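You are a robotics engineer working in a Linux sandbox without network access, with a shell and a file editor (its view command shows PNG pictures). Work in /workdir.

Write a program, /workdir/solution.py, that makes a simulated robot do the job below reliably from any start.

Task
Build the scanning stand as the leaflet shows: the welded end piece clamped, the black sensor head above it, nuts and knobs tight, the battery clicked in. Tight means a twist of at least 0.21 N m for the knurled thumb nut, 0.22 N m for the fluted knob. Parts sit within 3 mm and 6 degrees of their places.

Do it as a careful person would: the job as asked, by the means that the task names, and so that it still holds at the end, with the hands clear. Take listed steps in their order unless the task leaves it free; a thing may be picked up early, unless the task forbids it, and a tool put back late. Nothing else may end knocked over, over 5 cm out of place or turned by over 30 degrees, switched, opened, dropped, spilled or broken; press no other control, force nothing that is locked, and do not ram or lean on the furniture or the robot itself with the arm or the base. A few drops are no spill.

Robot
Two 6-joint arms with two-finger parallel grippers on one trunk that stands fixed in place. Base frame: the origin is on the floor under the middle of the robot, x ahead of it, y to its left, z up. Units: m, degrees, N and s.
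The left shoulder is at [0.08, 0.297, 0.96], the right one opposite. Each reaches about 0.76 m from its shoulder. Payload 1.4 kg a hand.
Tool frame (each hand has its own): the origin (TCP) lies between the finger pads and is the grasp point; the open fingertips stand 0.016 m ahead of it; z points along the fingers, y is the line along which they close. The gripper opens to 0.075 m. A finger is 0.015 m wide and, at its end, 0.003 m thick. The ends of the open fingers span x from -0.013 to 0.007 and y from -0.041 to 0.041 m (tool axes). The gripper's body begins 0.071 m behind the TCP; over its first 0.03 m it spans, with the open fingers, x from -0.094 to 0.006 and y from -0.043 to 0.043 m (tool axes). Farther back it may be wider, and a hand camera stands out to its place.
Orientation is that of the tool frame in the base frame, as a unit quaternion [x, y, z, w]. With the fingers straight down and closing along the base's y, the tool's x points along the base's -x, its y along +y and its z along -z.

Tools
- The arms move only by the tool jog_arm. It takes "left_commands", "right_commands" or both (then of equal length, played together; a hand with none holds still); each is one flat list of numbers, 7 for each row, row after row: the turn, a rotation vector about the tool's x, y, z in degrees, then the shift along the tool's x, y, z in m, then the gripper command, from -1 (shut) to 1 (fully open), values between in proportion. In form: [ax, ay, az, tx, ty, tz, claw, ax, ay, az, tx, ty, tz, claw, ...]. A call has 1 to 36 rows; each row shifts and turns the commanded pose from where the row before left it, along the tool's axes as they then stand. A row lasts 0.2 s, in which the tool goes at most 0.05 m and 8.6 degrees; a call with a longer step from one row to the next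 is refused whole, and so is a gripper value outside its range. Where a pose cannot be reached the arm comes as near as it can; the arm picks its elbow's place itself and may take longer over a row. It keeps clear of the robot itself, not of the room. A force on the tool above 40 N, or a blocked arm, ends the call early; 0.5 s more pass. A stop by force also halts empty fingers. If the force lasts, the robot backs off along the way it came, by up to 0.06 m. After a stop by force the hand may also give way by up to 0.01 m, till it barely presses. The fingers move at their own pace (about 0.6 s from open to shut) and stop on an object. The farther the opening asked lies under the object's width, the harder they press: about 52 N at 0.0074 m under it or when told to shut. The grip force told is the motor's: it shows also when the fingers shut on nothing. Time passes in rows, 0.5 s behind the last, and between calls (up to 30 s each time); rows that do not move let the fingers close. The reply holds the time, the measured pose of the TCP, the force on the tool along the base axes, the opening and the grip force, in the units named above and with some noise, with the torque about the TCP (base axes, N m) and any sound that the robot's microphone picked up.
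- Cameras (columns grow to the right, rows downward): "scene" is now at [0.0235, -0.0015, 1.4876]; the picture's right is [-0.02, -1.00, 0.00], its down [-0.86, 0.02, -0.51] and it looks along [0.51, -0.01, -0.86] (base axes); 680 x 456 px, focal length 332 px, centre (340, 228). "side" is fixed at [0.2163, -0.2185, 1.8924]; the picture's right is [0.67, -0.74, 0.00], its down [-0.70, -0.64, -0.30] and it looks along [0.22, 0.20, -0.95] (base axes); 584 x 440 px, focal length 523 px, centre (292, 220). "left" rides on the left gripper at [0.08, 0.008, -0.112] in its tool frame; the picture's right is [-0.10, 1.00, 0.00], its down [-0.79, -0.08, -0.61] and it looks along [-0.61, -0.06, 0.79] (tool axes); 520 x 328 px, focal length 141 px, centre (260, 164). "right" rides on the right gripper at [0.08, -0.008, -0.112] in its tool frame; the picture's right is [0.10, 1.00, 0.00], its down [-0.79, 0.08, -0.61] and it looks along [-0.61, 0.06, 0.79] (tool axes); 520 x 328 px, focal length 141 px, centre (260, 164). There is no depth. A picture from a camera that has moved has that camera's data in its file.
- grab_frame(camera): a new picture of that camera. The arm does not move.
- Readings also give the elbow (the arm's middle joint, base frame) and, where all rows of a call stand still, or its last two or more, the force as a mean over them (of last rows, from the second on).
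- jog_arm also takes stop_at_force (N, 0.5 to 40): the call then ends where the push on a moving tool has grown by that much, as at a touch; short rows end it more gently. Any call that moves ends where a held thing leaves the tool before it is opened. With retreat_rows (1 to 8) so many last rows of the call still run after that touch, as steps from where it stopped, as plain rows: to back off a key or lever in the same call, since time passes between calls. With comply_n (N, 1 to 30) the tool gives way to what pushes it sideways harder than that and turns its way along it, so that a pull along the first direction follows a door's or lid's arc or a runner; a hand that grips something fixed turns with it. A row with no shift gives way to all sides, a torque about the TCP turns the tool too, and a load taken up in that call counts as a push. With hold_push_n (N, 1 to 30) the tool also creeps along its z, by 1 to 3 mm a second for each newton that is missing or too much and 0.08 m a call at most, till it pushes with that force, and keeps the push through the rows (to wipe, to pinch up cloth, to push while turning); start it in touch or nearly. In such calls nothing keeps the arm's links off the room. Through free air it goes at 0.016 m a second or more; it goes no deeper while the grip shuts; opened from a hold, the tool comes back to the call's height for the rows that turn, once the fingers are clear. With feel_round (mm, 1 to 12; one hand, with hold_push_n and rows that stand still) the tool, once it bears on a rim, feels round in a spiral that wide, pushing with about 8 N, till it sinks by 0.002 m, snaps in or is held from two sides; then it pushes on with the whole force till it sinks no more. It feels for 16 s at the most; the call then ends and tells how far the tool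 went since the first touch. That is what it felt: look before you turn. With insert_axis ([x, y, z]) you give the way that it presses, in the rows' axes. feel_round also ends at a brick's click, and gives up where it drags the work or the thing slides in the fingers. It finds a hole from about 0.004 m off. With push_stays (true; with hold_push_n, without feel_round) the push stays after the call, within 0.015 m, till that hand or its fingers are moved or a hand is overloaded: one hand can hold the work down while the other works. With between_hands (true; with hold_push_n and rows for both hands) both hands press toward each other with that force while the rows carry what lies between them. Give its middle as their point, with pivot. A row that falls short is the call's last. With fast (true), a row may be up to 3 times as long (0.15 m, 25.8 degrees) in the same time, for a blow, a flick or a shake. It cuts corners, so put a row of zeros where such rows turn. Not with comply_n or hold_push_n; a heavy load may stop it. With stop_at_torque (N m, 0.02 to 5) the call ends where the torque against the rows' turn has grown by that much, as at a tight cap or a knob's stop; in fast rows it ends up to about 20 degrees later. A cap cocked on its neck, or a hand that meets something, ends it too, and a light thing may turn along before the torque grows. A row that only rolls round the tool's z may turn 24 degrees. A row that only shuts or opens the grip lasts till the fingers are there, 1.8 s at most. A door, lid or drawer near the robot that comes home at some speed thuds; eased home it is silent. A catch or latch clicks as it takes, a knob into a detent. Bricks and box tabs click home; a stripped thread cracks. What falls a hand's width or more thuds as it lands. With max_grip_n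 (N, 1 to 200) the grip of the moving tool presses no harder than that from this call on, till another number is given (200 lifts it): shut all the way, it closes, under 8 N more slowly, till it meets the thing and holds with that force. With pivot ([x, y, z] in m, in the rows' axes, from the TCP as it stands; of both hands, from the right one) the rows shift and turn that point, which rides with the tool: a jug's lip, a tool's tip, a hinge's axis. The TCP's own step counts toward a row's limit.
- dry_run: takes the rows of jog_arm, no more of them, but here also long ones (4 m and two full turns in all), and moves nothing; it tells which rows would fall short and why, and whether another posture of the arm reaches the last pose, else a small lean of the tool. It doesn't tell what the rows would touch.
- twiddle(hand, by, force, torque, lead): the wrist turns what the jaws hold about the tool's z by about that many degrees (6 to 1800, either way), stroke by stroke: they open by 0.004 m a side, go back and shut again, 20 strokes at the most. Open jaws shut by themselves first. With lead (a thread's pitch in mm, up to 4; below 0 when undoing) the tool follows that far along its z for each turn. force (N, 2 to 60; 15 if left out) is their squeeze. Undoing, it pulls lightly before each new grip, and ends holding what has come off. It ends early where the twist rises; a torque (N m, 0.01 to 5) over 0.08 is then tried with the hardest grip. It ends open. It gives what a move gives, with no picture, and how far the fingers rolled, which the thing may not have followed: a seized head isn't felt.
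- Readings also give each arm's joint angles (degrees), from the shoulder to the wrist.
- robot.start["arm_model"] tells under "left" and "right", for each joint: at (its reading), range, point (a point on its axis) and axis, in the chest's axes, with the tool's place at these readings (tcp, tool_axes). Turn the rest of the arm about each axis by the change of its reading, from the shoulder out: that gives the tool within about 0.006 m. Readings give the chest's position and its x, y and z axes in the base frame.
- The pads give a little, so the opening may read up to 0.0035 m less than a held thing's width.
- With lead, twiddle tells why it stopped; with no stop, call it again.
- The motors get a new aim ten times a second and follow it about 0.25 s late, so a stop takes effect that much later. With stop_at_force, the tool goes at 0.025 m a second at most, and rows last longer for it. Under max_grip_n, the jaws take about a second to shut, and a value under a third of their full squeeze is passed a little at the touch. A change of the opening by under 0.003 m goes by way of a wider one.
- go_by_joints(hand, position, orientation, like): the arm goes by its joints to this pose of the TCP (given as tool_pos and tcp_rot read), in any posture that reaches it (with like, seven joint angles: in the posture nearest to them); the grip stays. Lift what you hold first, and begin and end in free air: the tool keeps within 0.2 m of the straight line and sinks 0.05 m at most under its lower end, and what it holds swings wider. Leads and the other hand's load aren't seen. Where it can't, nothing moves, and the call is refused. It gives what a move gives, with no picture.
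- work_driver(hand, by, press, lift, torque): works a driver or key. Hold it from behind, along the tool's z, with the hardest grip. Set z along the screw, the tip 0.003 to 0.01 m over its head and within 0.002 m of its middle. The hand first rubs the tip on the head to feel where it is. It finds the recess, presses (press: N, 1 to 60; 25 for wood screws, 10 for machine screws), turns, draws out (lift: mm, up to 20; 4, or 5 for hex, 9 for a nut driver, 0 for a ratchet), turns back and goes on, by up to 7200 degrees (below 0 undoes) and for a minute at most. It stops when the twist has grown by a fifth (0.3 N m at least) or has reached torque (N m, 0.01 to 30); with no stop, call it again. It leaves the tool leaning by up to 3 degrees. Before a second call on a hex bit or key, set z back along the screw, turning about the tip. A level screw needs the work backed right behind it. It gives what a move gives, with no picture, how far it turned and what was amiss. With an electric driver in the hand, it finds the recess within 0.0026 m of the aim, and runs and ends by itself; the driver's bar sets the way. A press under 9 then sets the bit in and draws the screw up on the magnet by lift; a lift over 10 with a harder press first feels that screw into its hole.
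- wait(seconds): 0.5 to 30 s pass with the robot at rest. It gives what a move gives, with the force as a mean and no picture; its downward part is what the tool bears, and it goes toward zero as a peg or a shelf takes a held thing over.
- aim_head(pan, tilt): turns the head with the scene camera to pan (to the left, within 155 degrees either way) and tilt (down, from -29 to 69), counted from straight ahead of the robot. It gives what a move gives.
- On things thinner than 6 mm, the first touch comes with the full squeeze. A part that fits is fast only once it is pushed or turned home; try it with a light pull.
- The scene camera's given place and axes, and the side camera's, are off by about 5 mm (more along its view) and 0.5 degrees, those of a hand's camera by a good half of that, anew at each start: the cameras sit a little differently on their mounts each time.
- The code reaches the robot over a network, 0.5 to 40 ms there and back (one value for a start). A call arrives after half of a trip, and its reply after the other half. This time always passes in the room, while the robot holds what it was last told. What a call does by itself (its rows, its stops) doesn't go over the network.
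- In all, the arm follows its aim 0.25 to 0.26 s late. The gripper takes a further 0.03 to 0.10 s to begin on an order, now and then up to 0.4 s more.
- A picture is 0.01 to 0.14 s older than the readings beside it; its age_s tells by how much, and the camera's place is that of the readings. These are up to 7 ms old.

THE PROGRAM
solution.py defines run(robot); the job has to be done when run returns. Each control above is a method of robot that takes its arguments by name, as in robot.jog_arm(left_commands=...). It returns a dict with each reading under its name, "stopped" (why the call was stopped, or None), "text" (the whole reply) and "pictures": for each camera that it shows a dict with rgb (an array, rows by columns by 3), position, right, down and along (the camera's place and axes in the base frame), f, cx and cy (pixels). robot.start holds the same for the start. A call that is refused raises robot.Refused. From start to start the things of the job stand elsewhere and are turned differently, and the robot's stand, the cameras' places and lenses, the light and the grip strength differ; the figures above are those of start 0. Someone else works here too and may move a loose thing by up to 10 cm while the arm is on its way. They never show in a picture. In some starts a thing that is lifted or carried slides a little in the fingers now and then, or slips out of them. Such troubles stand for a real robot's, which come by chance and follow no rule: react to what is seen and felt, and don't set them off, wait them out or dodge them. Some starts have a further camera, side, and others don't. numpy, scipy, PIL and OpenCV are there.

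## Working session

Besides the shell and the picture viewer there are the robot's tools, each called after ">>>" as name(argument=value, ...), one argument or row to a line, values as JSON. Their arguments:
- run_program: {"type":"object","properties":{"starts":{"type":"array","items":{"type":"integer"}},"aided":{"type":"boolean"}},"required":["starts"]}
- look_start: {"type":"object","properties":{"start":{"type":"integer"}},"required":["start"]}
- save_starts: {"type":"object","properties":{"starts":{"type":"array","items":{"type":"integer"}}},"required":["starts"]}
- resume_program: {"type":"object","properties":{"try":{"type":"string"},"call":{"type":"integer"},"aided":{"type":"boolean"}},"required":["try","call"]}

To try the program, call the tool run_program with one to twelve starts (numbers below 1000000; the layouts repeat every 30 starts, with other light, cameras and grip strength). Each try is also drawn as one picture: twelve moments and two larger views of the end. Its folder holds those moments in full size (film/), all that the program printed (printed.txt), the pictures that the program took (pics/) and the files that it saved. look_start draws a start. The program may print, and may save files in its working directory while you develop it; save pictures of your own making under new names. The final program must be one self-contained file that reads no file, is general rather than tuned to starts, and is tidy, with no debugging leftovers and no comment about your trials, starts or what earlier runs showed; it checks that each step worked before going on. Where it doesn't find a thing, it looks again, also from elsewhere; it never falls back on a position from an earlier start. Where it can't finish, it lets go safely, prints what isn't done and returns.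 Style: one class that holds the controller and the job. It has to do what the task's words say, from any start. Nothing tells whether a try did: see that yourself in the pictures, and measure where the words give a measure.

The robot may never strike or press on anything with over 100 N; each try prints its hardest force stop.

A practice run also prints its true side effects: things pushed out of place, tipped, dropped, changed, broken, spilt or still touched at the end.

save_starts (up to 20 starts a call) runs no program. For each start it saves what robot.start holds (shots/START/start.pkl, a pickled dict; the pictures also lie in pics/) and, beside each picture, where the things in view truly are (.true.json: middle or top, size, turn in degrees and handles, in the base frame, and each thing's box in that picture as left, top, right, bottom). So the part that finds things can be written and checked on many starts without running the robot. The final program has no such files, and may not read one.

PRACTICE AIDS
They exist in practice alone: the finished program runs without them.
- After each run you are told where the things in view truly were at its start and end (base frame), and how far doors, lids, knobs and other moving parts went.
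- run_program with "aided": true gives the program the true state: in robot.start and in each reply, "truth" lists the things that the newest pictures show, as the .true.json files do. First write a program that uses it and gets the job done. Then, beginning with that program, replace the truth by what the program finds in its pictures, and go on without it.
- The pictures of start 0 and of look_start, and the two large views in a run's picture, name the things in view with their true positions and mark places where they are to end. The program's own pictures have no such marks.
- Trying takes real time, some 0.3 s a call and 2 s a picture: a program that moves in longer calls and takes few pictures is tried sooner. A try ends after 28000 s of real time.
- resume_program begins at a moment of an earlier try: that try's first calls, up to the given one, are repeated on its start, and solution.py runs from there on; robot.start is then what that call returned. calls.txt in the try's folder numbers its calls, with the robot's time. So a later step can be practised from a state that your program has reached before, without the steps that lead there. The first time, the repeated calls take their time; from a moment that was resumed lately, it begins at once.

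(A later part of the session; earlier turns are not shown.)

```bash
cd /workdir; cut -c1-260 runs/014_start1/out.txt | head -120
```

```text
!! n2 None | left joints allow a turn about the tool's z of: [120.0, -120.0]
!! n4 None | right joints allow a turn about the tool's z of: [120.0, -120.0]
scene#0
lack ['fluted knob']
calibrate n7 t10 left
  !! n8 None | left joints allow a turn about the tool's z of: [120.0, -120.0]
  look#1 l [ 0.5 -6.5  8.9 -0.5 -1.5  0.3]
  !! n10 None | left joints allow a turn about the tool's z of: [90.0, -150.0]
  look#2 l [ 0.4 -1.4  2.2 -0.3  0.1 -0.1]
  !! n12 None | left joints allow a turn about the tool's z of: [100.0, -140.0]
  look#3 l [-0.8  0.5 -2.0  0.2 -0.1  0.1]
  !! n14 None | left joints allow a turn about the tool's z of: [170.0, -50.0]
  look#4 l [-2.1 -0.7  1.6  0.0  0.4  0.0]
  !! n16 None | left joints allow a turn about the tool's z of: [130.0, -110.0]
  look#5 l [ 0.2  0.5  0.7 -0.0  0.0 -0.0]
  !! n18 None | left joints allow a turn about the tool's z of: [20.0, -210.0]
  look#6 l [ 0.1  0.6  0.9 -0.1 -0.1  0.2]
  !! n20 None | left joints allow a turn about the tool's z of: [190.0, -40.0]
  look#7 l [-0.1  0.3  0.5 -0.1  0.1 -0.1]
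  !! n22 None | left joints allow a turn about the tool's z of: [120.0, -120.0]
[-0.1 -0.1  0.3 -1.1  0.1  0.3] 0.0030895822888789936
calibrate n22 t67 right
  !! n23 None | right joints allow a turn about the tool's z of: [120.0, -120.0]
  look#8 r [-0.3 -4.2 12.3  2.1  1.0 -5.6]
  !! n25 None | right joints allow a turn about the tool's z of: [180.0, -50.0]
  look#9 r [-2.5 -3.0 -6.6 -0.3 -0.4  1.0]
  !! n27 None | right joints allow a turn about the tool's z of: [90.0, -150.0]
  look#10 r [-3.5  1.0  1.8 -0.3 -0.5 -0.5]
  !! n29 None | right joints allow a turn about the tool's z of: [40.0, -200.0]
  look#11 r [ 0.1  0.2 -0.2  0.2  0.2  0.1]
  !! n31 None | right joints allow a turn about the tool's z of: [230.0, -10.0]
  look#12 r [ 0.1 -0.1 -1.8  0.2 -0.2  0.1]
  !! n33 None | right joints allow a turn about the tool's z of: [20.0, -220.0]
  look#13 r [-0.6  0.2 -0.8  0.0 -0.0  0.2]
  !! n35 None | right joints allow a turn about the tool's z of: [220.0, -20.0]
  look#14 r [ 0.5 -1.0  1.0  0.1 -0.0 -0.1]
  !! n37 None | right joints allow a turn about the tool's z of: [120.0, -120.0]
[-0.9 -0.3  0.4 -0.4  2.1 -5.0] 0.0006339117019111667
CHECKPOINT 38
find n38 t116 rest button [ 27.0 -50.0   6.0]
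  !! n39 None | right joints allow a turn about the tool's z of: [80.0, -150.0]
  look#15 r
  !! n41 None | right joints allow a turn about the tool's z of: [50.0, -30.0]
  look#16 r [-0.1  0.9  0.0  0.0 -0.3  0.1]
  !! n43 None | right joints allow a turn about the tool's z of: [120.0, -120.0]
  !! n44 None | left joints allow a turn about the tool's z of: [100.0, -140.0]
  look#17 l [-0.9 -0.3  0.0  0.2  0.1  0.1]
  !! n46 None | left joints allow a turn about the tool's z of: [220.0, -20.0]
  look#18 l [-0.1  0.6 -1.1  0.1  0.0 -0.1]
  find -> rest button
plan n47 t140 rest button target[ 27.0 -50.0   6.0   0.0   0.0   0.0] seat 0
  plan -> right grip[   0.4    0.0   33.0   -0.0 -171.0   -0.0] target[ 27.0 -50.0   6.0   0.0   0.0   0.0] seat 0
pick n47 t140 right rest button grip[   0.4    0.0   33.0   -0.0 -171.0   -0.0]
  !! n48 None | left joints allow a turn about the tool's z of: [120.0, -120.0]
  !! n49 None | right joints allow a turn about the tool's z of: [20.0, -160.0]
  look#19 r
  track -> found 0.92/51 amt [ 0.4  0.6 -0.3 -0.1 -0.0  0.0]
  !! n51 None | right joints allow a turn about the tool's z of: [20.0, -170.0]
  look#20 r
  track -> found 0.93/57 amt [ 0.3 -0.0 -0.4 -0.1 -0.1  0.0]
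  !! n53 None | right joints allow a turn about the tool's z of: [20.0, -210.0]
  !! n54 None | right joints allow a turn about the tool's z of: [20.0, -210.0]
  !! n55 None | right joints allow a turn about the tool's z of: [20.0, -210.0]
  !! n56 None | right joints allow a turn about the tool's z of: [20.0, -210.0]
  !! n57 None | right joints allow a turn about the tool's z of: [20.0, -210.0]
place n57 t160 right target[ 27.0 -50.0   6.0   0.0   0.0   0.0] seat 0
  look#21 r
  feel_hold -> found 0.96/25 amt [ 0.1  0.0  0.2 -0.0 -1.0 -0.0]
  !! n59 None | right joints allow a turn about the tool's z of: [40.0, -10.0]
  look#22 r [-1.2  1.3 -1.7  0.0  0.2  0.3]
  feel_hold -> found 0.72/25 amt [ 0.3 -0.1  0.5  0.0  0.3  0.0]
  insert n60 t167 right [ 27.0 -50.0   6.0  -0.0   0.0 180.0] 0.014 
    !! n61 None | right joints allow a turn about the tool's z of: [40.0, -10.0]
    !! n62 None | right joints allow a turn about the tool's z of: [40.0, -10.0]
    !! n63 None | right joints allow a turn about the tool's z of: [40.0, -10.0]
   above [ 1.7  0.8  3.8  0.1 -0.1  0.1]
    !! n64 None | right joints allow a turn about the tool's z of: [40.0, -10.0]
   down [-0.5 -0.5 -3.8 -0.3 -0.0  0.2] [1.4 2.1 2.3]
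    look#23 r [ 0.8 -0.9  0.1 -0.0 -0.1 -0.1]
    feel_hold -> found 0.68/25 amt [ 0.1  0.0  0.1 -0.0  0.1 -0.0]
   seen [ 0.4 -1.6 -3.8 -0.5 -0.2  0.1]
    !! n66 None | right joints allow a turn about the tool's z of: [40.0, -10.0]
   bottom [ 0.5 -1.4 -4.5 -0.7 -0.6  0.2] [-0.7  0.0  5.6]
    !! n67 None | right joints allow a turn about the tool's z of: [50.0, -10.0]
   press 8 [-0.6 -1.1 -6.4 -0.5 -0.2  0.0] [-3.2 -1.3 13.1]
    !! n68 None | right joints allow a turn about the tool's z of: [50.0, -10.0]
   press 16 [-1.5 -0.8 -8.1 -0.4 -0.0  0.0] [-1.0  0.3 20.3]
    look#24 r
    feel_hold -> found 0.64/25 amt [-0.1 -0.0 -0.0 -0.0  0.1 -0.0]
   seen [-1.5 -0.8 -8.1 -0.5 -0.2  0.0]
  release n69 t176 right
    !! n70 None | right joints allow a turn about the tool's z of: [50.0, -10.0]
    !! n71 None | right joints allow a turn about the tool's z of: [50.0, -10.0]
    !! n72 None | right joints allow a turn about the tool's z of: [40.0, -10.0]
CHECKPOINT 73
find n73 t180 rest button [27.0 50.0  6.0]
  !! n74 None | right joints allow a turn about the tool's z of: [120.0, -120.0]
  !! n75 None | left joints allow a turn about the tool's z of: [90.0, -150.0]
  look#25 l [ 0.6  0.3 -1.0 -0.1  0.0 -0.1]
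  !! n77 None | left joints allow a turn about the tool's z of: [40.0, -200.0]
  look#26 l
  find -> rest button
plan n78 t194 rest button target[27.0 50.0  6.0  0.0  0.0  0.0] seat 1
  plan -> left grip[ -1.0   0.0  33.0   0.0 180.0   0.0] target[27.0 50.0  6.0  0.0  0.0  0.0] seat 1
pick n78 t194 left rest button grip[ -1.0   0.0  33.0   0.0 180.0   0.0]
  !! n79 None | left joints allow a turn about the tool's z of: [220.0, -20.0]
  look#27 l
  track -> found 0.90/61 amt [ 0.1  0.8 -0.7  0.1  0.1 -0.0]
  !! n81 None | left joints allow a turn about the tool's z of: [220.0, -20.0]
  look#28 l
  track -> found 0.88/67 amt [ 0.2 -0.1 -0.9  0.1  0.1 -0.0]
  !! n83 None | left joints allow a turn about the tool's z of: [220.0, -20.0]
  !! n84 None | left joints allow a turn about the tool's z of: [220.0, -20.0]
  !! n85 None | left joints allow a turn about the tool's z of: [220.0, -20.0]
place n85 t207 left target[27.0 50.0  6.0  0.0  0.0  0.0] seat 1
  look#29 l
  feel_hold -> found 0.88/33 amt [ 0.0 -0.2  0.5  0.1 -0.4 -0.0]
  !! n88 None | left joints allow a turn about the tool's z of: [10.0, -30.0]
  look#30 l [-0.9 -0.1  0.2  0.0  0.0 -0.1]
  feel_hold -> found 0.94/35 amt [ 0.0 -0.1  0.1 -0.0  0.2  0.0]
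```

```bash
cd /workdir/dev; ls; wc -l p*.py dbg.py e8.py
```

```text
an1.py
an10.py
an11.py
an12.py
an13.py
an14.py
an15.py
an16.py
an17.py
an18.py
an19.py
an2.py
an20.py
an21.py
an22.py
an23.py
an24.py
an25.py
an26.py
an27.py
an28.py
an3.py
an4.py
an5.py
an6.py
an7.py
an8.py
an9.py
avg.py
base0.py
build.sh
cal.pkl
dbg.py
e1.py
e2.py
e3.py
e4.py
e5.py
e6.py
e7.py
e8.py
ed.py
fake.py
hush.py
kin.pkl
leaf.py
m0.py
m1.py
o3.txt
o5.txt
o7.txt
p10_geom.py
p20_shapes.py
p30_vision.py
p40_arm.py
p50_parts.py
p60_spot.py
p70_motion.py
p80_calib.py
p81_find.py
p82_plan.py
p83_handle.py
u.py
   92 p10_geom.py
   86 p20_shapes.py
  209 p30_vision.py
  202 p40_arm.py
  131 p50_parts.py
  180 p60_spot.py
  214 p70_motion.py
  116 p80_calib.py
  126 p81_find.py
   88 p82_plan.py
   80 p83_handle.py
   61 dbg.py
   31 e8.py
 1616 total
```

```bash
cd /workdir/dev; cat p10_geom.py p20_shapes.py
```

```text
"""Builds the scanning stand with two arms, guided by the head and hand cameras.

Poses are 4 x 4 matrices in metres, shapes are written in millimetres, angles in degrees.
"""
from functools import cache
from types import SimpleNamespace as Record

import cv2
import numpy as np
from scipy.sparse.csgraph import dijkstra
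from scipy.spatial import ConvexHull
from scipy.spatial.transform import Rotation

MM = 0.001
X, Y, Z = np.eye(3)
ORIGIN = np.eye(4)
SIDES = (1, -1)


# ------------------------------------------------------------------ poses

def unit(v):
    return v / np.maximum(np.linalg.norm(v, axis=-1, keepdims=True), 1e-12)


def pose(shift=(0, 0, 0), turn=(0, 0, 0)):
    """The pose, or stack of poses, with this shift and this rotation vector."""
    shift, turn = np.broadcast_arrays(np.asarray(shift, float), np.asarray(turn, float))
    out = np.zeros(shift.shape[:-1] + (4, 4))
    turned = Rotation.from_rotvec(np.radians(turn.reshape(-1, 3)))
    out[..., :3, :3] = turned.as_matrix().reshape(shift.shape + (3,))
    out[..., :3, 3] = shift
    out[..., 3, 3] = 1
    return out


def spin(axis, degrees):
    """The turn, or stack of turns, about this unit axis."""
    cross, turn = np.zeros((4, 4)), np.radians(degrees)[..., None, None]
    cross[:3, :3] = (0, -axis[2], axis[1]), (axis[2], 0, -axis[0]), (-axis[1], axis[0], 0)
    return ORIGIN + np.sin(turn) * cross + (1 - np.cos(turn)) * (cross @ cross)


def small_motion(six):
    return pose(six[..., :3], six[..., 3:])


def inverse(frame):
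    out = np.zeros_like(frame)
    out[..., :3, :3] = np.swapaxes(frame[..., :3, :3], -1, -2)
    out[..., :3, 3] = -np.einsum('...ij,...j->...i', out[..., :3, :3], frame[..., :3, 3])
    out[..., 3, 3] = 1
    return out


def apply(frame, points):
    """Points of a frame in its parent's axes; a stack of frames gives a stack of point sets."""
    moved = points @ np.swapaxes(frame[..., :3, :3], -1, -2)
    return moved + (frame[..., None, :3, 3] if np.ndim(points) > 1 else frame[..., :3, 3])


def shifted(frame, shift):
    out = frame.copy()
    out[..., :3, 3] += shift
    return out


def about(point, motion):
    """The motion, taken about this point."""
    return pose(point) @ motion @ pose(-np.asarray(point))


def turn_between(start, end):
    """The rotation vector, in the parent's axes, that turns start into end."""
    return Rotation.from_matrix(end[:3, :3] @ start[:3, :3].T).as_rotvec(degrees=True)


def between(start, end, shares):
    """Poses on the straight way from start to end."""
    out = pose(turn=np.outer(shares, turn_between(start, end))) @ start
    out[:, :3, 3] = start[:3, 3] + np.outer(shares, end[:3, 3] - start[:3, 3])
    return out


def angle(a, b):
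    return np.degrees(np.arccos(np.clip(np.sum(unit(a) * unit(b), -1), -1, 1)))


def heading(v):
    return np.degrees(np.arctan2(v[..., 1], v[..., 0]))


# ----------------------------------------------------------------- shapes
# A shape is a set of convex solids and a table of edge samples. Each sample holds its place,
# its tangent, the normals of the two faces that meet there, and the length that it stands for.

def edge_samples(start, end, normal_a, normal_b, step=1.5):
    length = np.linalg.norm(end - start)
    count = max(1, round(length / step))
    places = start + np.outer((np.arange(count) + 0.5) / count, end - start)
    rest = np.r_[(end - start) / length, normal_a, normal_b, length / count * MM]
    return np.c_[places * MM, np.tile(rest, (count, 1))]


def solid(points, step=1.5):
    """The convex solid round these points."""
    points = np.asarray(points, float)
    hull = ConvexHull(points)
    normals, edges = hull.equations[:, :3], []
    for face, (corners, neighbours) in enumerate(zip(hull.simplices, hull.neighbors)):
        for k, other in enumerate(neighbours):
            if other > face and normals[face] @ normals[other] < 0.9999:
                ends = points[np.delete(corners, k)]
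                edges.append(edge_samples(*ends, normals[face], normals[other], step))
    planes = np.unique(hull.equations.round(5), axis=0) * [1, 1, 1, MM]
    corners = points[hull.vertices] * MM
    one = Record(corners=corners, planes=planes, colour=None, half=np.ptp(corners, axis=0) / 2,
                 middle=(corners.min(0) + corners.max(0)) / 2, round=len(corners) > 30)
    return Record(edges=np.vstack(edges), solids=[one])


def corners_of(xs, ys, zs):
    return np.stack(np.meshgrid(xs, ys, zs, indexing='ij'), -1).reshape(-1, 3).astype(float)


def box(length, width, low, high, x=0, y=0, step=1.5):
    xs, ys = (x - length / 2, x + length / 2), (y - width / 2, y + width / 2)
    return solid(corners_of(xs, ys, (low, high)), step)


def rim(radius, z, x=0, y=0, count=24):
    turns = np.arange(count) * 2 * np.pi / count
    radius = radius * 2 / (1 + np.cos(np.pi / count))
    return np.c_[x + radius * np.cos(turns), y + radius * np.sin(turns), np.full(count, z)]


def lathed(*profile, x=0, y=0):
    """The round solid through these (radius, height) pairs."""
    return solid(np.vstack([rim(radius, z, x, y, 32) for radius, z in profile]))


def ball(radius, z):
    slopes = np.radians(np.linspace(-82, 82, 12))
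    return lathed(*zip(radius * np.cos(slopes), z + radius * np.sin(slopes)))


def drawn(points, normal=Z, closed=True):
    """A line on a face: the rim of a hole or the border of a marking."""
    points = np.asarray(points, float)
    ends = np.roll(points, -1, 0) if closed else points[1:]
    edges = [edge_samples(a, b, normal, normal) for a, b in zip(points, ends)]
    return Record(edges=np.vstack(edges), solids=[])


def circle(radius, z, x=0, y=0, normal=Z):
    return drawn(rim(radius, z, x, y), normal)


def window(length, width, z, x=0, y=0):
    signs = np.array([(1, 1), (1, -1), (-1, -1), (-1, 1)])
    return drawn(np.c_[signs * (length / 2, width / 2) + (x, y), np.full(4, z)])


def painted(colour, *pieces):
    shape = joined(*pieces)
    shape.solids = [Record(**{**vars(one), 'colour': colour}) for one in shape.solids]
    return shape


def joined(*pieces):
    shape = Record(edges=np.vstack([piece.edges for piece in pieces]),
                   solids=[one for piece in pieces for one in piece.solids])
    shape.points = np.vstack([one.corners for one in shape.solids] or [shape.edges[:, :3]])
    shape.middle = (shape.points.min(0) + shape.points.max(0)) / 2
    shape.radius = np.linalg.norm(shape.points - shape.middle, axis=1).max()
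    return shape
```

```bash
cd /workdir/dev; cat p30_vision.py p40_arm.py
```

```text
# ----------------------------------------------------------------- seeing
# A view is a picture with its camera's pose, focal length and centre.

def view_of(picture):
    axes = np.stack([picture['right'], picture['down'], picture['along']], 1)
    rgb = np.asarray(picture['rgb'], np.float32)
    return Record(pose=pose(picture['position'], turn_between(np.eye(3), axes)), rgb=rgb,
                  focal=picture['f'], centre=np.array([picture['cx'], picture['cy']]) - 0.5,
                  floor=np.float32(0.15 * rgb.mean() + 1), fields={}, colours=None)


def project(view, points):
    """Pixel places and depths of points."""
    local = apply(inverse(view.pose), points)
    depth = np.maximum(local[..., 2], 1e-3)
    return local[..., :2] / depth[..., None] * view.focal + view.centre, depth


def in_picture(view, pixels, border=3):
    size = np.array(view.rgb.shape[1::-1])
    return ((pixels > border) & (pixels < size - 1 - border)).all(-1)


def ray_to_height(view, pixels, height):
    """Where the rays through these pixels meet a level plane."""
    flat = (np.asarray(pixels, float) - view.centre) / view.focal
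    rays = np.concatenate([flat, np.ones_like(flat[..., :1])], -1) @ view.pose[:3, :3].T
    eye = view.pose[:3, 3]
    return eye + rays * (height - eye[2]) / np.minimum(rays[..., 2:], -1e-3)


def sample(image, pixels, smooth=cv2.INTER_LINEAR):
    grid = pixels.reshape(-1, pixels.shape[-2], 2).astype(np.float32)
    values = cv2.remap(image, grid, None, smooth, borderMode=cv2.BORDER_REPLICATE)
    return values.reshape(pixels.shape[:-1] + image.shape[2:])


def hidden(eye, points, bodies, margin):
    """Which points lie behind one of these (shape, pose) bodies, grown by the margin."""
    out = np.zeros(len(points), bool)
    for shape, frame in bodies:
        back = inverse(frame)
        starts, end = apply(back, points), apply(back, eye)
        rays = unit(end - starts)
        for one in shape.solids:
            middle, planes, reach = one.middle, one.planes, np.linalg.norm(one.half) + abs(margin)
            along = np.maximum(np.sum((middle - starts) * rays, 1), 0)
            miss = np.linalg.norm(starts + rays * along[:, None] - middle, axis=1)
            near = np.flatnonzero((miss < reach) & ~out)
            if len(near):
                first = starts[near] @ planes[:, :3].T + planes[:, 3] - margin
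                fall = first - (planes[:, :3] @ end + planes[:, 3] - margin)
                cut = first / np.where(fall == 0, 1e-12, fall)
                enter = np.where(fall >= 0, cut, 0).max(1).clip(0, None)
                leave = np.where(fall < 0, cut, 1).min(1).clip(None, 1)
                out[near] = enter < leave
    return out


def outline(view, shape, frame, screens=(), most=300):
    """The places and tangents, in the shape's axes, of its edges that show in the view."""
    edges, eye = shape.edges, view.pose[:3, 3]
    to_eye = unit(apply(inverse(frame), eye) - edges[:, :3])
    face_a, face_b = np.sum(to_eye * edges[:, 6:9], 1), np.sum(to_eye * edges[:, 9:12], 1)
    bend = np.sum(edges[:, 6:9] * edges[:, 9:12], 1)
    sharp = (bend < 0.75) | (bend > 0.99995)
    edges = edges[(face_a * face_b < 0) | sharp & (np.minimum(face_a, face_b) > 0.15)]
    points = apply(frame, edges[:, :3])
    pixels, depth = project(view, points)
    ahead = project(view, apply(frame, edges[:, :3] + edges[:, 3:6] * edges[:, 12:]))[0]
    length = np.linalg.norm(ahead - pixels, axis=1) * (in_picture(view, pixels) & (depth > 0.02))
    marks = np.floor(np.cumsum(length) / max(1.0, length.sum() / most))
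    picked = np.flatnonzero(np.diff(marks, prepend=0))
    picked = picked[~hidden(eye, points[picked], [(shape, frame)], -0.1 * MM)]
    picked = picked[~hidden(eye, points[picked], screens, 1.5 * MM)]
    return edges[picked, :3], edges[picked, 3:6]


def pixels_and_normals(view, frame, places, tangents):
    pixels = project(view, apply(frame, places))[0]
    along = unit(project(view, apply(frame, places + tangents * 0.1 * MM))[0] - pixels)
    return pixels, np.stack([-along[..., 1], along[..., 0]], -1)


def edge_field(view, blur):
    """Edge strength from 0 to 1, as a vector at twice the edge's angle, blurred."""
    if blur not in view.fields:
        smooth = np.log(cv2.GaussianBlur(view.rgb, (0, 0), 0.7) + view.floor)
        dx, dy = (cv2.Sobel(smooth, -1, *order, scale=1 / 8) for order in ((1, 0), (0, 1)))
        field = np.dstack([(dx * dx - dy * dy).sum(2), (2 * dx * dy).sum(2)])
        field /= np.linalg.norm(field, axis=2, keepdims=True) + 0.006
        view.fields[blur] = cv2.GaussianBlur(field, (0, 0), blur) if blur else field
    return view.fields[blur]


def edge_support(view, frames, places, tangents, blur=0):
    """How well the outline lies on the picture's edges at each of these poses, up to 1."""
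    pixels, normals = pixels_and_normals(view, frames, places, tangents)
    doubled = np.stack([normals[..., 0] ** 2 - normals[..., 1] ** 2,
                        2 * normals[..., 0] * normals[..., 1]], -1)
    agreement = np.sum(sample(edge_field(view, blur), pixels) * doubled, -1)
    return (agreement * in_picture(view, pixels)).mean(-1)


def nearest_edges(view, pixels, normals, reach):
    """For each pixel, the step along its normal to the likeliest edge and that edge's weight."""
    steps = np.arange(-reach - 1, reach + 1.01, 0.5)
    line = pixels[:, None] + steps[:, None] * normals[:, None]
    aside = normals[:, None, ::-1] * (0.6, -0.6)
    profile = sum(sample(view.rgb, line + k * aside, cv2.INTER_CUBIC) for k in (-1, 1)) / 2
    level = profile.mean(1, keepdims=True) + view.floor
    slope = np.linalg.norm((profile[:, 2:] - profile[:, :-2]) / level, axis=2)
    before, here, after = slope[:, :-2], slope[:, 1:-1], slope[:, 2:]
    steps = steps[2:-2]
    strength = np.where((here >= before) & (here > after), here ** 2 / (here ** 2 + 0.015), 0)
    best = np.argmax(strength * np.exp(-(steps / reach) ** 2), 1)
    at = np.arange(len(best)), best
    curve = np.maximum(2 * here[at] - before[at] - after[at], 1e-6)
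    return steps[best] + np.clip(0.25 * (after[at] - before[at]) / curve, -0.5, 0.5), strength[at]


def fit(views, shape, frame, freedom, reaches=(4, 3, 2, 2), start=None, most=300):
    """Moves a shape onto the edges in these (view, screens) pairs.

    The columns of freedom are the motions about the shape's middle, each a shift and a rotation
    vector, by which it may be off frame at one sigma. Returns the pose, the amounts of these
    motions, what the pictures tell about the amounts, and the share of edges that were found.
    """
    middle = apply(frame, shape.middle)
    amounts = np.zeros(freedom.shape[1]) if start is None else start.copy()
    identity = np.eye(len(amounts))
    told, found, count = 0 * identity, 0.0, 0

    def moved():
        return about(middle, pose(*np.split(freedom @ amounts, 2))) @ frame

    for turn, reach in enumerate(reaches):
        now, rows = moved(), []
        if turn % 2 == 0:
            outlines = [outline(view, shape, now, screens, most) for view, screens in views]
        for (view, _), (places, tangents) in zip(views, outlines):
            if len(places) < 4:
                continue
            pixels, normals = pixels_and_normals(view, now, places, tangents)
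            points = apply(now, places)
            pull = np.stack([np.sum((project(view, points + 1e-5 * axis)[0] - pixels) * normals, 1)
                             for axis in (X, Y, Z)], 1) / 1e-5
            lever = np.cross(points - apply(now, shape.middle), pull)
            rows.append(np.column_stack([*nearest_edges(view, pixels, normals, reach),
                                         np.c_[pull, np.radians(lever)] @ freedom]))
        if not rows:
            break
        rows = np.vstack(rows)
        gaps, strength, effect = rows[:, 0], rows[:, 1], rows[:, 2:]
        step = 0 * amounts
        for width in reach * np.array([0.6, 0.4, 0.25, 0.2]):
            left = gaps - effect @ step
            weight = strength / (1 + (left / width) ** 2) ** 2 / (0.3 * reach) ** 2
            told = effect.T @ (effect * weight[:, None])
            step = np.linalg.solve(told + identity, effect.T @ (weight * gaps) - amounts)
        amounts += step
        count = len(gaps)
        found = np.mean((np.abs(gaps - effect @ step) < 0.8) & (strength > 0.2))
    return Record(pose=moved(), amounts=amounts, told=told, found=found, count=count)


def search(view, screens, shape, frame, freedom, tries=3000):
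    """Like fit in one view, for a shape that may be many pixels off."""
    places, tangents = outline(view, shape, frame, screens, 200)
    if len(places) < 20:
        return fit([(view, screens)], shape, frame, freedom)
    chance, middle = np.random.default_rng(0), apply(frame, shape.middle)
    basis = np.linalg.svd(freedom, full_matrices=False)[2]
    amounts = chance.normal(size=(tries, len(basis))) @ basis
    for blur, spread in ((5, 0.3), (3, 0.1), (2, 0.04), (1, 0)):
        frames = about(middle, small_motion(amounts @ freedom.T)) @ frame
        best = amounts[np.argsort(-edge_support(view, frames, places, tangents, blur))[:20]]
        nudges = chance.normal(0, spread, (1000, len(basis))) @ basis
        amounts = np.r_[best, np.repeat(best, 50, 0) + nudges]
    fits = [fit([(view, screens)], shape, frame, freedom, (6, 4, 3, 2, 2, 2), start, 500)
            for start in best[:3]]
    return max(fits, key=lambda one: one.found)


def sweep(view, shape, frame, spans):
    """The pose, within these spans in x, y and yaw of frame, at which a shape shows best."""
    spans = np.array(spans, float)
    for blur, steps in ((3, (0.01, 0.01, 3)), (1, (0.002, 0.002, 1))):
        places, tangents = outline(view, shape, frame, most=160)
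        xs, ys, yaws = (np.arange(-span, span + 1e-6, step) for span, step in zip(spans, steps))
        shifts, found = pose(corners_of(xs, ys, (0,))), []
        for yaw in yaws:
            frames = shifts @ about(frame[:3, 3], spin(Z, yaw)) @ frame
            support = edge_support(view, frames, places, tangents, blur)
            found.append((support.max(), frames[np.argmax(support)]))
        frame, spans = max(found, key=lambda one: one[0])[1], np.array(steps)
    return frame


def camera_freedom(view, point, shift=6 * MM, turn=0.5):
    """How a thing at this point seems to move when the camera is off its given pose."""
    freedom = np.diag([shift] * 3 + [turn] * 3)
    freedom[:3, 3:] = np.cross(np.radians(freedom[3:, 3:]), point - view.pose[:3, 3]).T
    return freedom


LEVEL, LEVEL_TURN = np.eye(6)[:, :2], np.eye(6)[:, 5:]


# ------------------------------------------------------------------- arms

AXES = (Z, Y, Y, Y, X, Z)
LINKS = pose([(0.02, 0, 0), (0, 0, 0.264), (0.245, 0, 0.06), (0, 0, -0.074), (0, 0, 0),
              (-0.044, 0, -0.1663)])
MASSES = [(1, 1.47, (0, 0, 0.13)), (2, 0.98, (0.12, 0, 0.055)), (3, 0.47, (0.055, 0, -0.055)),
          (4, 0.4, (0, 0, 0)), (5, 0.6, (0, 0, -0.055))]
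STRAIGHT = -76.24
LOWEST = np.array([-140, -80, STRAIGHT + 8, -174, -84, -117])
HIGHEST = np.array([140, 115, 80, -4, 84, 117])
FINGERS_DOWN = spin(Y, 180)
EYE = np.array([0.08, 0, -0.112])

# About how far each joint trails its command through friction, and its N m for each degree.
DRAG = np.array([0.27, 0.8, 0.6, 0.65, 0.35, 0.4])
STIFFNESS = np.radians([80, 80, 80, 10, 10, 10])

# What the readings may be off by: small motions of the camera on the hand, of the arm's foot and
# of the hand; the joints' offsets, their give for each N m and their play; and the loss of reach
# with the elbow nearly straight. USUAL holds the likeliest values and DOUBT their sigmas.
MOUNT, FOOT, WANDER, OFFSET, GIVE, PLAY = (slice(first, first + 6) for first in range(0, 36, 6))
SHORT = 36
USUAL = np.r_[np.zeros(24), (0, 0.05, 0.035, 0.5, 0.9, 0), (0.16, 0.05, 0, 0, 0.05, 0.05), 3 * MM]
DOUBT = np.r_[[3 * MM] * 3, [0.25] * 3, [10 * MM] * 3, [1.0] * 3, [0.8 * MM] * 3, [0.25] * 3,
              (1, 1, 1, 3, 2, 4), (0.01, 0.03, 0.03, 0.25, 0.4, 0.01), [0.06] * 6, 3 * MM]

UPPER_ARM, FOREARM = 0.264, np.hypot(0.245, 0.06)
BENDS = np.linspace(0, 175, 701)
SPANS = np.abs(UPPER_ARM + FOREARM * np.exp(1j * np.radians(BENDS)))


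def straightness(bend):
    """How strongly an error of reach tells on the elbow; 1 at a bend of 20 degrees."""
    lever = np.sin(np.radians(np.maximum(bend, 6) / 2))
    return 0.188 * lever / (lever ** 2 + 0.0025)


def chain(joints, short=0.0):
    """The poses of the six links and of the tool, in the axes of the arm's foot."""
    frames, frame = [], np.eye(4)
    for k in range(6):
        frames.append(frame @ spin(AXES[k], joints[..., k]))
        frame = frames[-1] @ LINKS[k]
        if k == 2:
            loss = np.asarray(short * straightness(joints[..., 2] - STRAIGHT) ** 2)[..., None]
            frame = shifted(frame, -loss * unit((frame - frames[1])[..., :3, 3]))
    return frames + [frame @ FINGERS_DOWN]


def joints_for(tool, short=0.0):
    """The joint angles for a tool pose in the foot's axes; out of reach the arm is straight."""
    wrist = apply(tool, np.array([-0.044, 0, -0.1663]))
    swing = heading(wrist)
    hand = (spin(Z, -swing) @ tool @ FINGERS_DOWN)[..., :3, :3]
    pitch = np.arctan2(hand[..., 0, 2], hand[..., 2, 2])
    out = np.hypot(wrist[..., 0], wrist[..., 1]) - 0.02 + 0.074 * np.sin(pitch)
    up = wrist[..., 2] + 0.074 * np.cos(pitch)
    spans = SPANS - short * straightness(BENDS) ** 2
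    widest = np.argmax(spans)
    bend = np.radians(np.interp(-np.hypot(out, up), -spans[widest:], BENDS[widest:], left=0))
    shoulder = np.arctan2(out, up) - np.angle(UPPER_ARM + FOREARM * np.exp(1j * bend))
    elbow = bend + np.radians(STRAIGHT)
    rest = [shoulder, elbow, pitch - shoulder - elbow, -np.arcsin(hand[..., 1, 2].clip(-1, 1)),
            np.arctan2(hand[..., 1, 0], hand[..., 1, 1])]
    return np.stack([swing, *np.degrees(rest)], -1)


def weight_torques(joints):
    frames, torques = chain(joints), np.zeros_like(joints)
    for link, mass, centre in MASSES:
        at = apply(frames[link], np.array(centre, float))
        for k in range(link + 1):
            moment = np.cross(at - frames[k][..., :3, 3], -9.81 * mass * Z)
            torques[..., k] += np.sum(moment * (frames[k][..., :3, :3] @ AXES[k]), -1)
    return torques


def strain(joints, point, force, moment=(0, 0, 0)):
    """How far the command must lead the joints to exert this force and moment at a point."""
    torques = [(np.cross(point - frame[:3, 3], force) + moment) @ frame[:3, :3] @ axis
               for frame, axis in zip(chain(joints), AXES)]
    return np.array(torques) / STIFFNESS


def joint_errors(errors, joints, sides):
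    """By how much the joints truly stand off their readings, on these sides of their play."""
    return (errors[..., OFFSET] + errors[..., GIVE] * weight_torques(joints)
            - errors[..., PLAY] * sides)


def true_tool(arm, errors):
    """Where the tool truly is on the bench, given these errors of the readings."""
    joints = arm.joints + joint_errors(errors, arm.joints, arm.sides)
    return (small_motion(errors[..., FOOT]) @ arm.foot @ chain(joints, errors[..., SHORT])[-1]
            @ small_motion(errors[..., WANDER]))


def true_chain(arm, joints):
    """The links and the tool on the bench, at these true joint angles."""
    foot = small_motion(arm.errors[FOOT]) @ arm.foot
    return foot @ np.array(chain(joints, arm.errors[SHORT]))


def posture(arm, tools):
    """The true joint angles that put the tool at these poses on the bench."""
    foot, wander = small_motion(arm.errors[FOOT]) @ arm.foot, small_motion(arm.errors[WANDER])
    return joints_for(inverse(foot) @ tools @ inverse(wander), arm.errors[SHORT])


def leeway(arm, joints):
    """How far the joint nearest to its limit is from it, be it truly or as it reads."""
    both = np.array([joints, joints - arm.errors[OFFSET]])
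    return np.minimum(both - LOWEST, HIGHEST - both).min((0, -1))


# A finger from its tip to its root: z, the least x and the thickness.
FINGER = np.array([(16, -5, 2.5), (10, -10, 3.2), (-8, -23, 6), (-34, -48, 16), (-50, -68, 23),
                   (-71, -94, 23)])


def finger_outline(gap):
    half = gap / 2 / MM
    line = [(6.5, half + 22.95, -50), (6.5, half + 16, -34), (6.5, half + 5.9, -8),
            (6.5, half + 2.57, 14.2), (6.5, half, 14.2), (-10.1, half, 10), (-24, half, -10),
            (-35.2, half, -28)]
    facing = np.array([0.6, 0, -0.8])
    return joined(*[drawn(np.array(line) * (1, s, 1), facing, closed=False) for s in SIDES])


@cache
def hand_shape(gap_mm):
    pieces = [solid(corners_of((-94, 8), (-50, 50), (-105, -68)), 50),
              lathed((34, -105), (34, -200), x=-44)]
    for s in SIDES:
        for section in (FINGER[:3], FINGER[2:]):
            pieces.append(solid(np.vstack([
                corners_of((x, 6.5), (s * gap_mm / 2, s * (gap_mm / 2 + thick)), (z,))
                for z, x, thick in section]), 50))
    return joined(*pieces)


@cache
def hand_balls(side, gap_mm):
    """Balls, as rows of place and radius in the tool's axes, that cover the hand and camera."""
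    balls = [(x, y, -88, 23) for x in (-77, -44, -11) for y in (-33, 0, 33)]
    balls += [(-44, 0, z, 40) for z in (-125, -155, -185)] + [(84, 8 * side, -117, 21)]
    balls += [(x, 4 * side, -120, 11) for x in (5, 22, 39, 56)]
    for z in (14, 9, 3, -4, -12, -22, -33, -45, -58):
        least, thick = (np.interp(-z, -FINGER[:, 0], FINGER[:, k]) for k in (1, 2))
        radius = thick / 2 + np.interp(-z, (-14, 20), (0.6, 3))
        count = int((6.5 - least - thick) / (1.6 * radius + 1)) + 2
        balls += [(x, s * (gap_mm + thick) / 2, z, radius) for s in SIDES
                  for x in np.linspace(least + thick / 2, 6.5 - thick / 2, count)]
    return np.array(balls) * MM


TRUNK = joined(box(480, 960, 0, 905, x=-65), lathed((70, 900), (70, 1550)),
               *[lathed((80, 900), (80, 1000), x=60, y=300 * s) for s in SIDES])
LINK_BALLS = {2: np.array([(x, 0, 60, 42) for x in (50, 100, 150, 200, 245)]) * MM,
              3: np.array([(45, 0, -25, 42), (45, 0, -74, 45), (0, 0, -74, 42)]) * MM}
LINK_SHAPES = {1: joined(box(90, 100, -50, 310)), 2: joined(box(330, 90, -45, 100, x=120)),
               3: joined(box(130, 90, -115, 40, x=25)), 6: joined(box(100, 46, -134, -98, x=52))}


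def arm_bodies(arm):
    """The arm's links and its hand as (shape, pose) bodies."""
    frames = true_chain(arm, arm.posture)
    return ([(shape, frames[link]) for link, shape in LINK_SHAPES.items()]
            + [(hand_shape(round(arm.gap / MM)), arm.tool)])


def arm_room(arm, joints, gap, bodies, load=np.zeros((0, 4)), enough=0.03):
    """The arm's distance from the bodies in these postures; load holds more balls on the hand."""
    frames = true_chain(arm, joints)
    balls = {**LINK_BALLS, 6: np.r_[hand_balls(arm.side, round(gap / MM)), load]}
    centres = [apply(frames[link], rows[:, :3]) for link, rows in balls.items()]
    radii = np.vstack(list(balls.values()))[:, 3]
    return room(np.concatenate(centres, -2), radii, bodies, enough)


def room(centres, radii, bodies, enough=0.03):
    """For each set of balls, the least distance to these bodies, capped at enough."""
    points = centres.reshape(-1, 3)
    radii = np.broadcast_to(radii, centres.shape[:-1]).ravel()
    free = np.full(len(points), enough)
    for shape, frame in bodies:
        corners = apply(frame, shape.points)
        near = np.arange(len(points))
        for k in (2, 1, 0):
            at, margin = points[near, k], radii[near] + enough
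            near = near[(at > corners[:, k].min() - margin) & (at < corners[:, k].max() + margin)]
        local = apply(inverse(frame), points[near])
        for one in shape.solids if len(near) else ():
            off = local - one.middle
            over = np.abs(off) - one.half
            if one.round:
                over = np.c_[np.hypot(off[:, 0], off[:, 1]) - one.half[0], over[:, 2]]
            distance = np.linalg.norm(over.clip(0, None), axis=1) + over.max(1).clip(None, 0)
            free[near] = np.minimum(free[near], distance - radii[near])
    return free.reshape(centres.shape[:-1]).min(-1)
```

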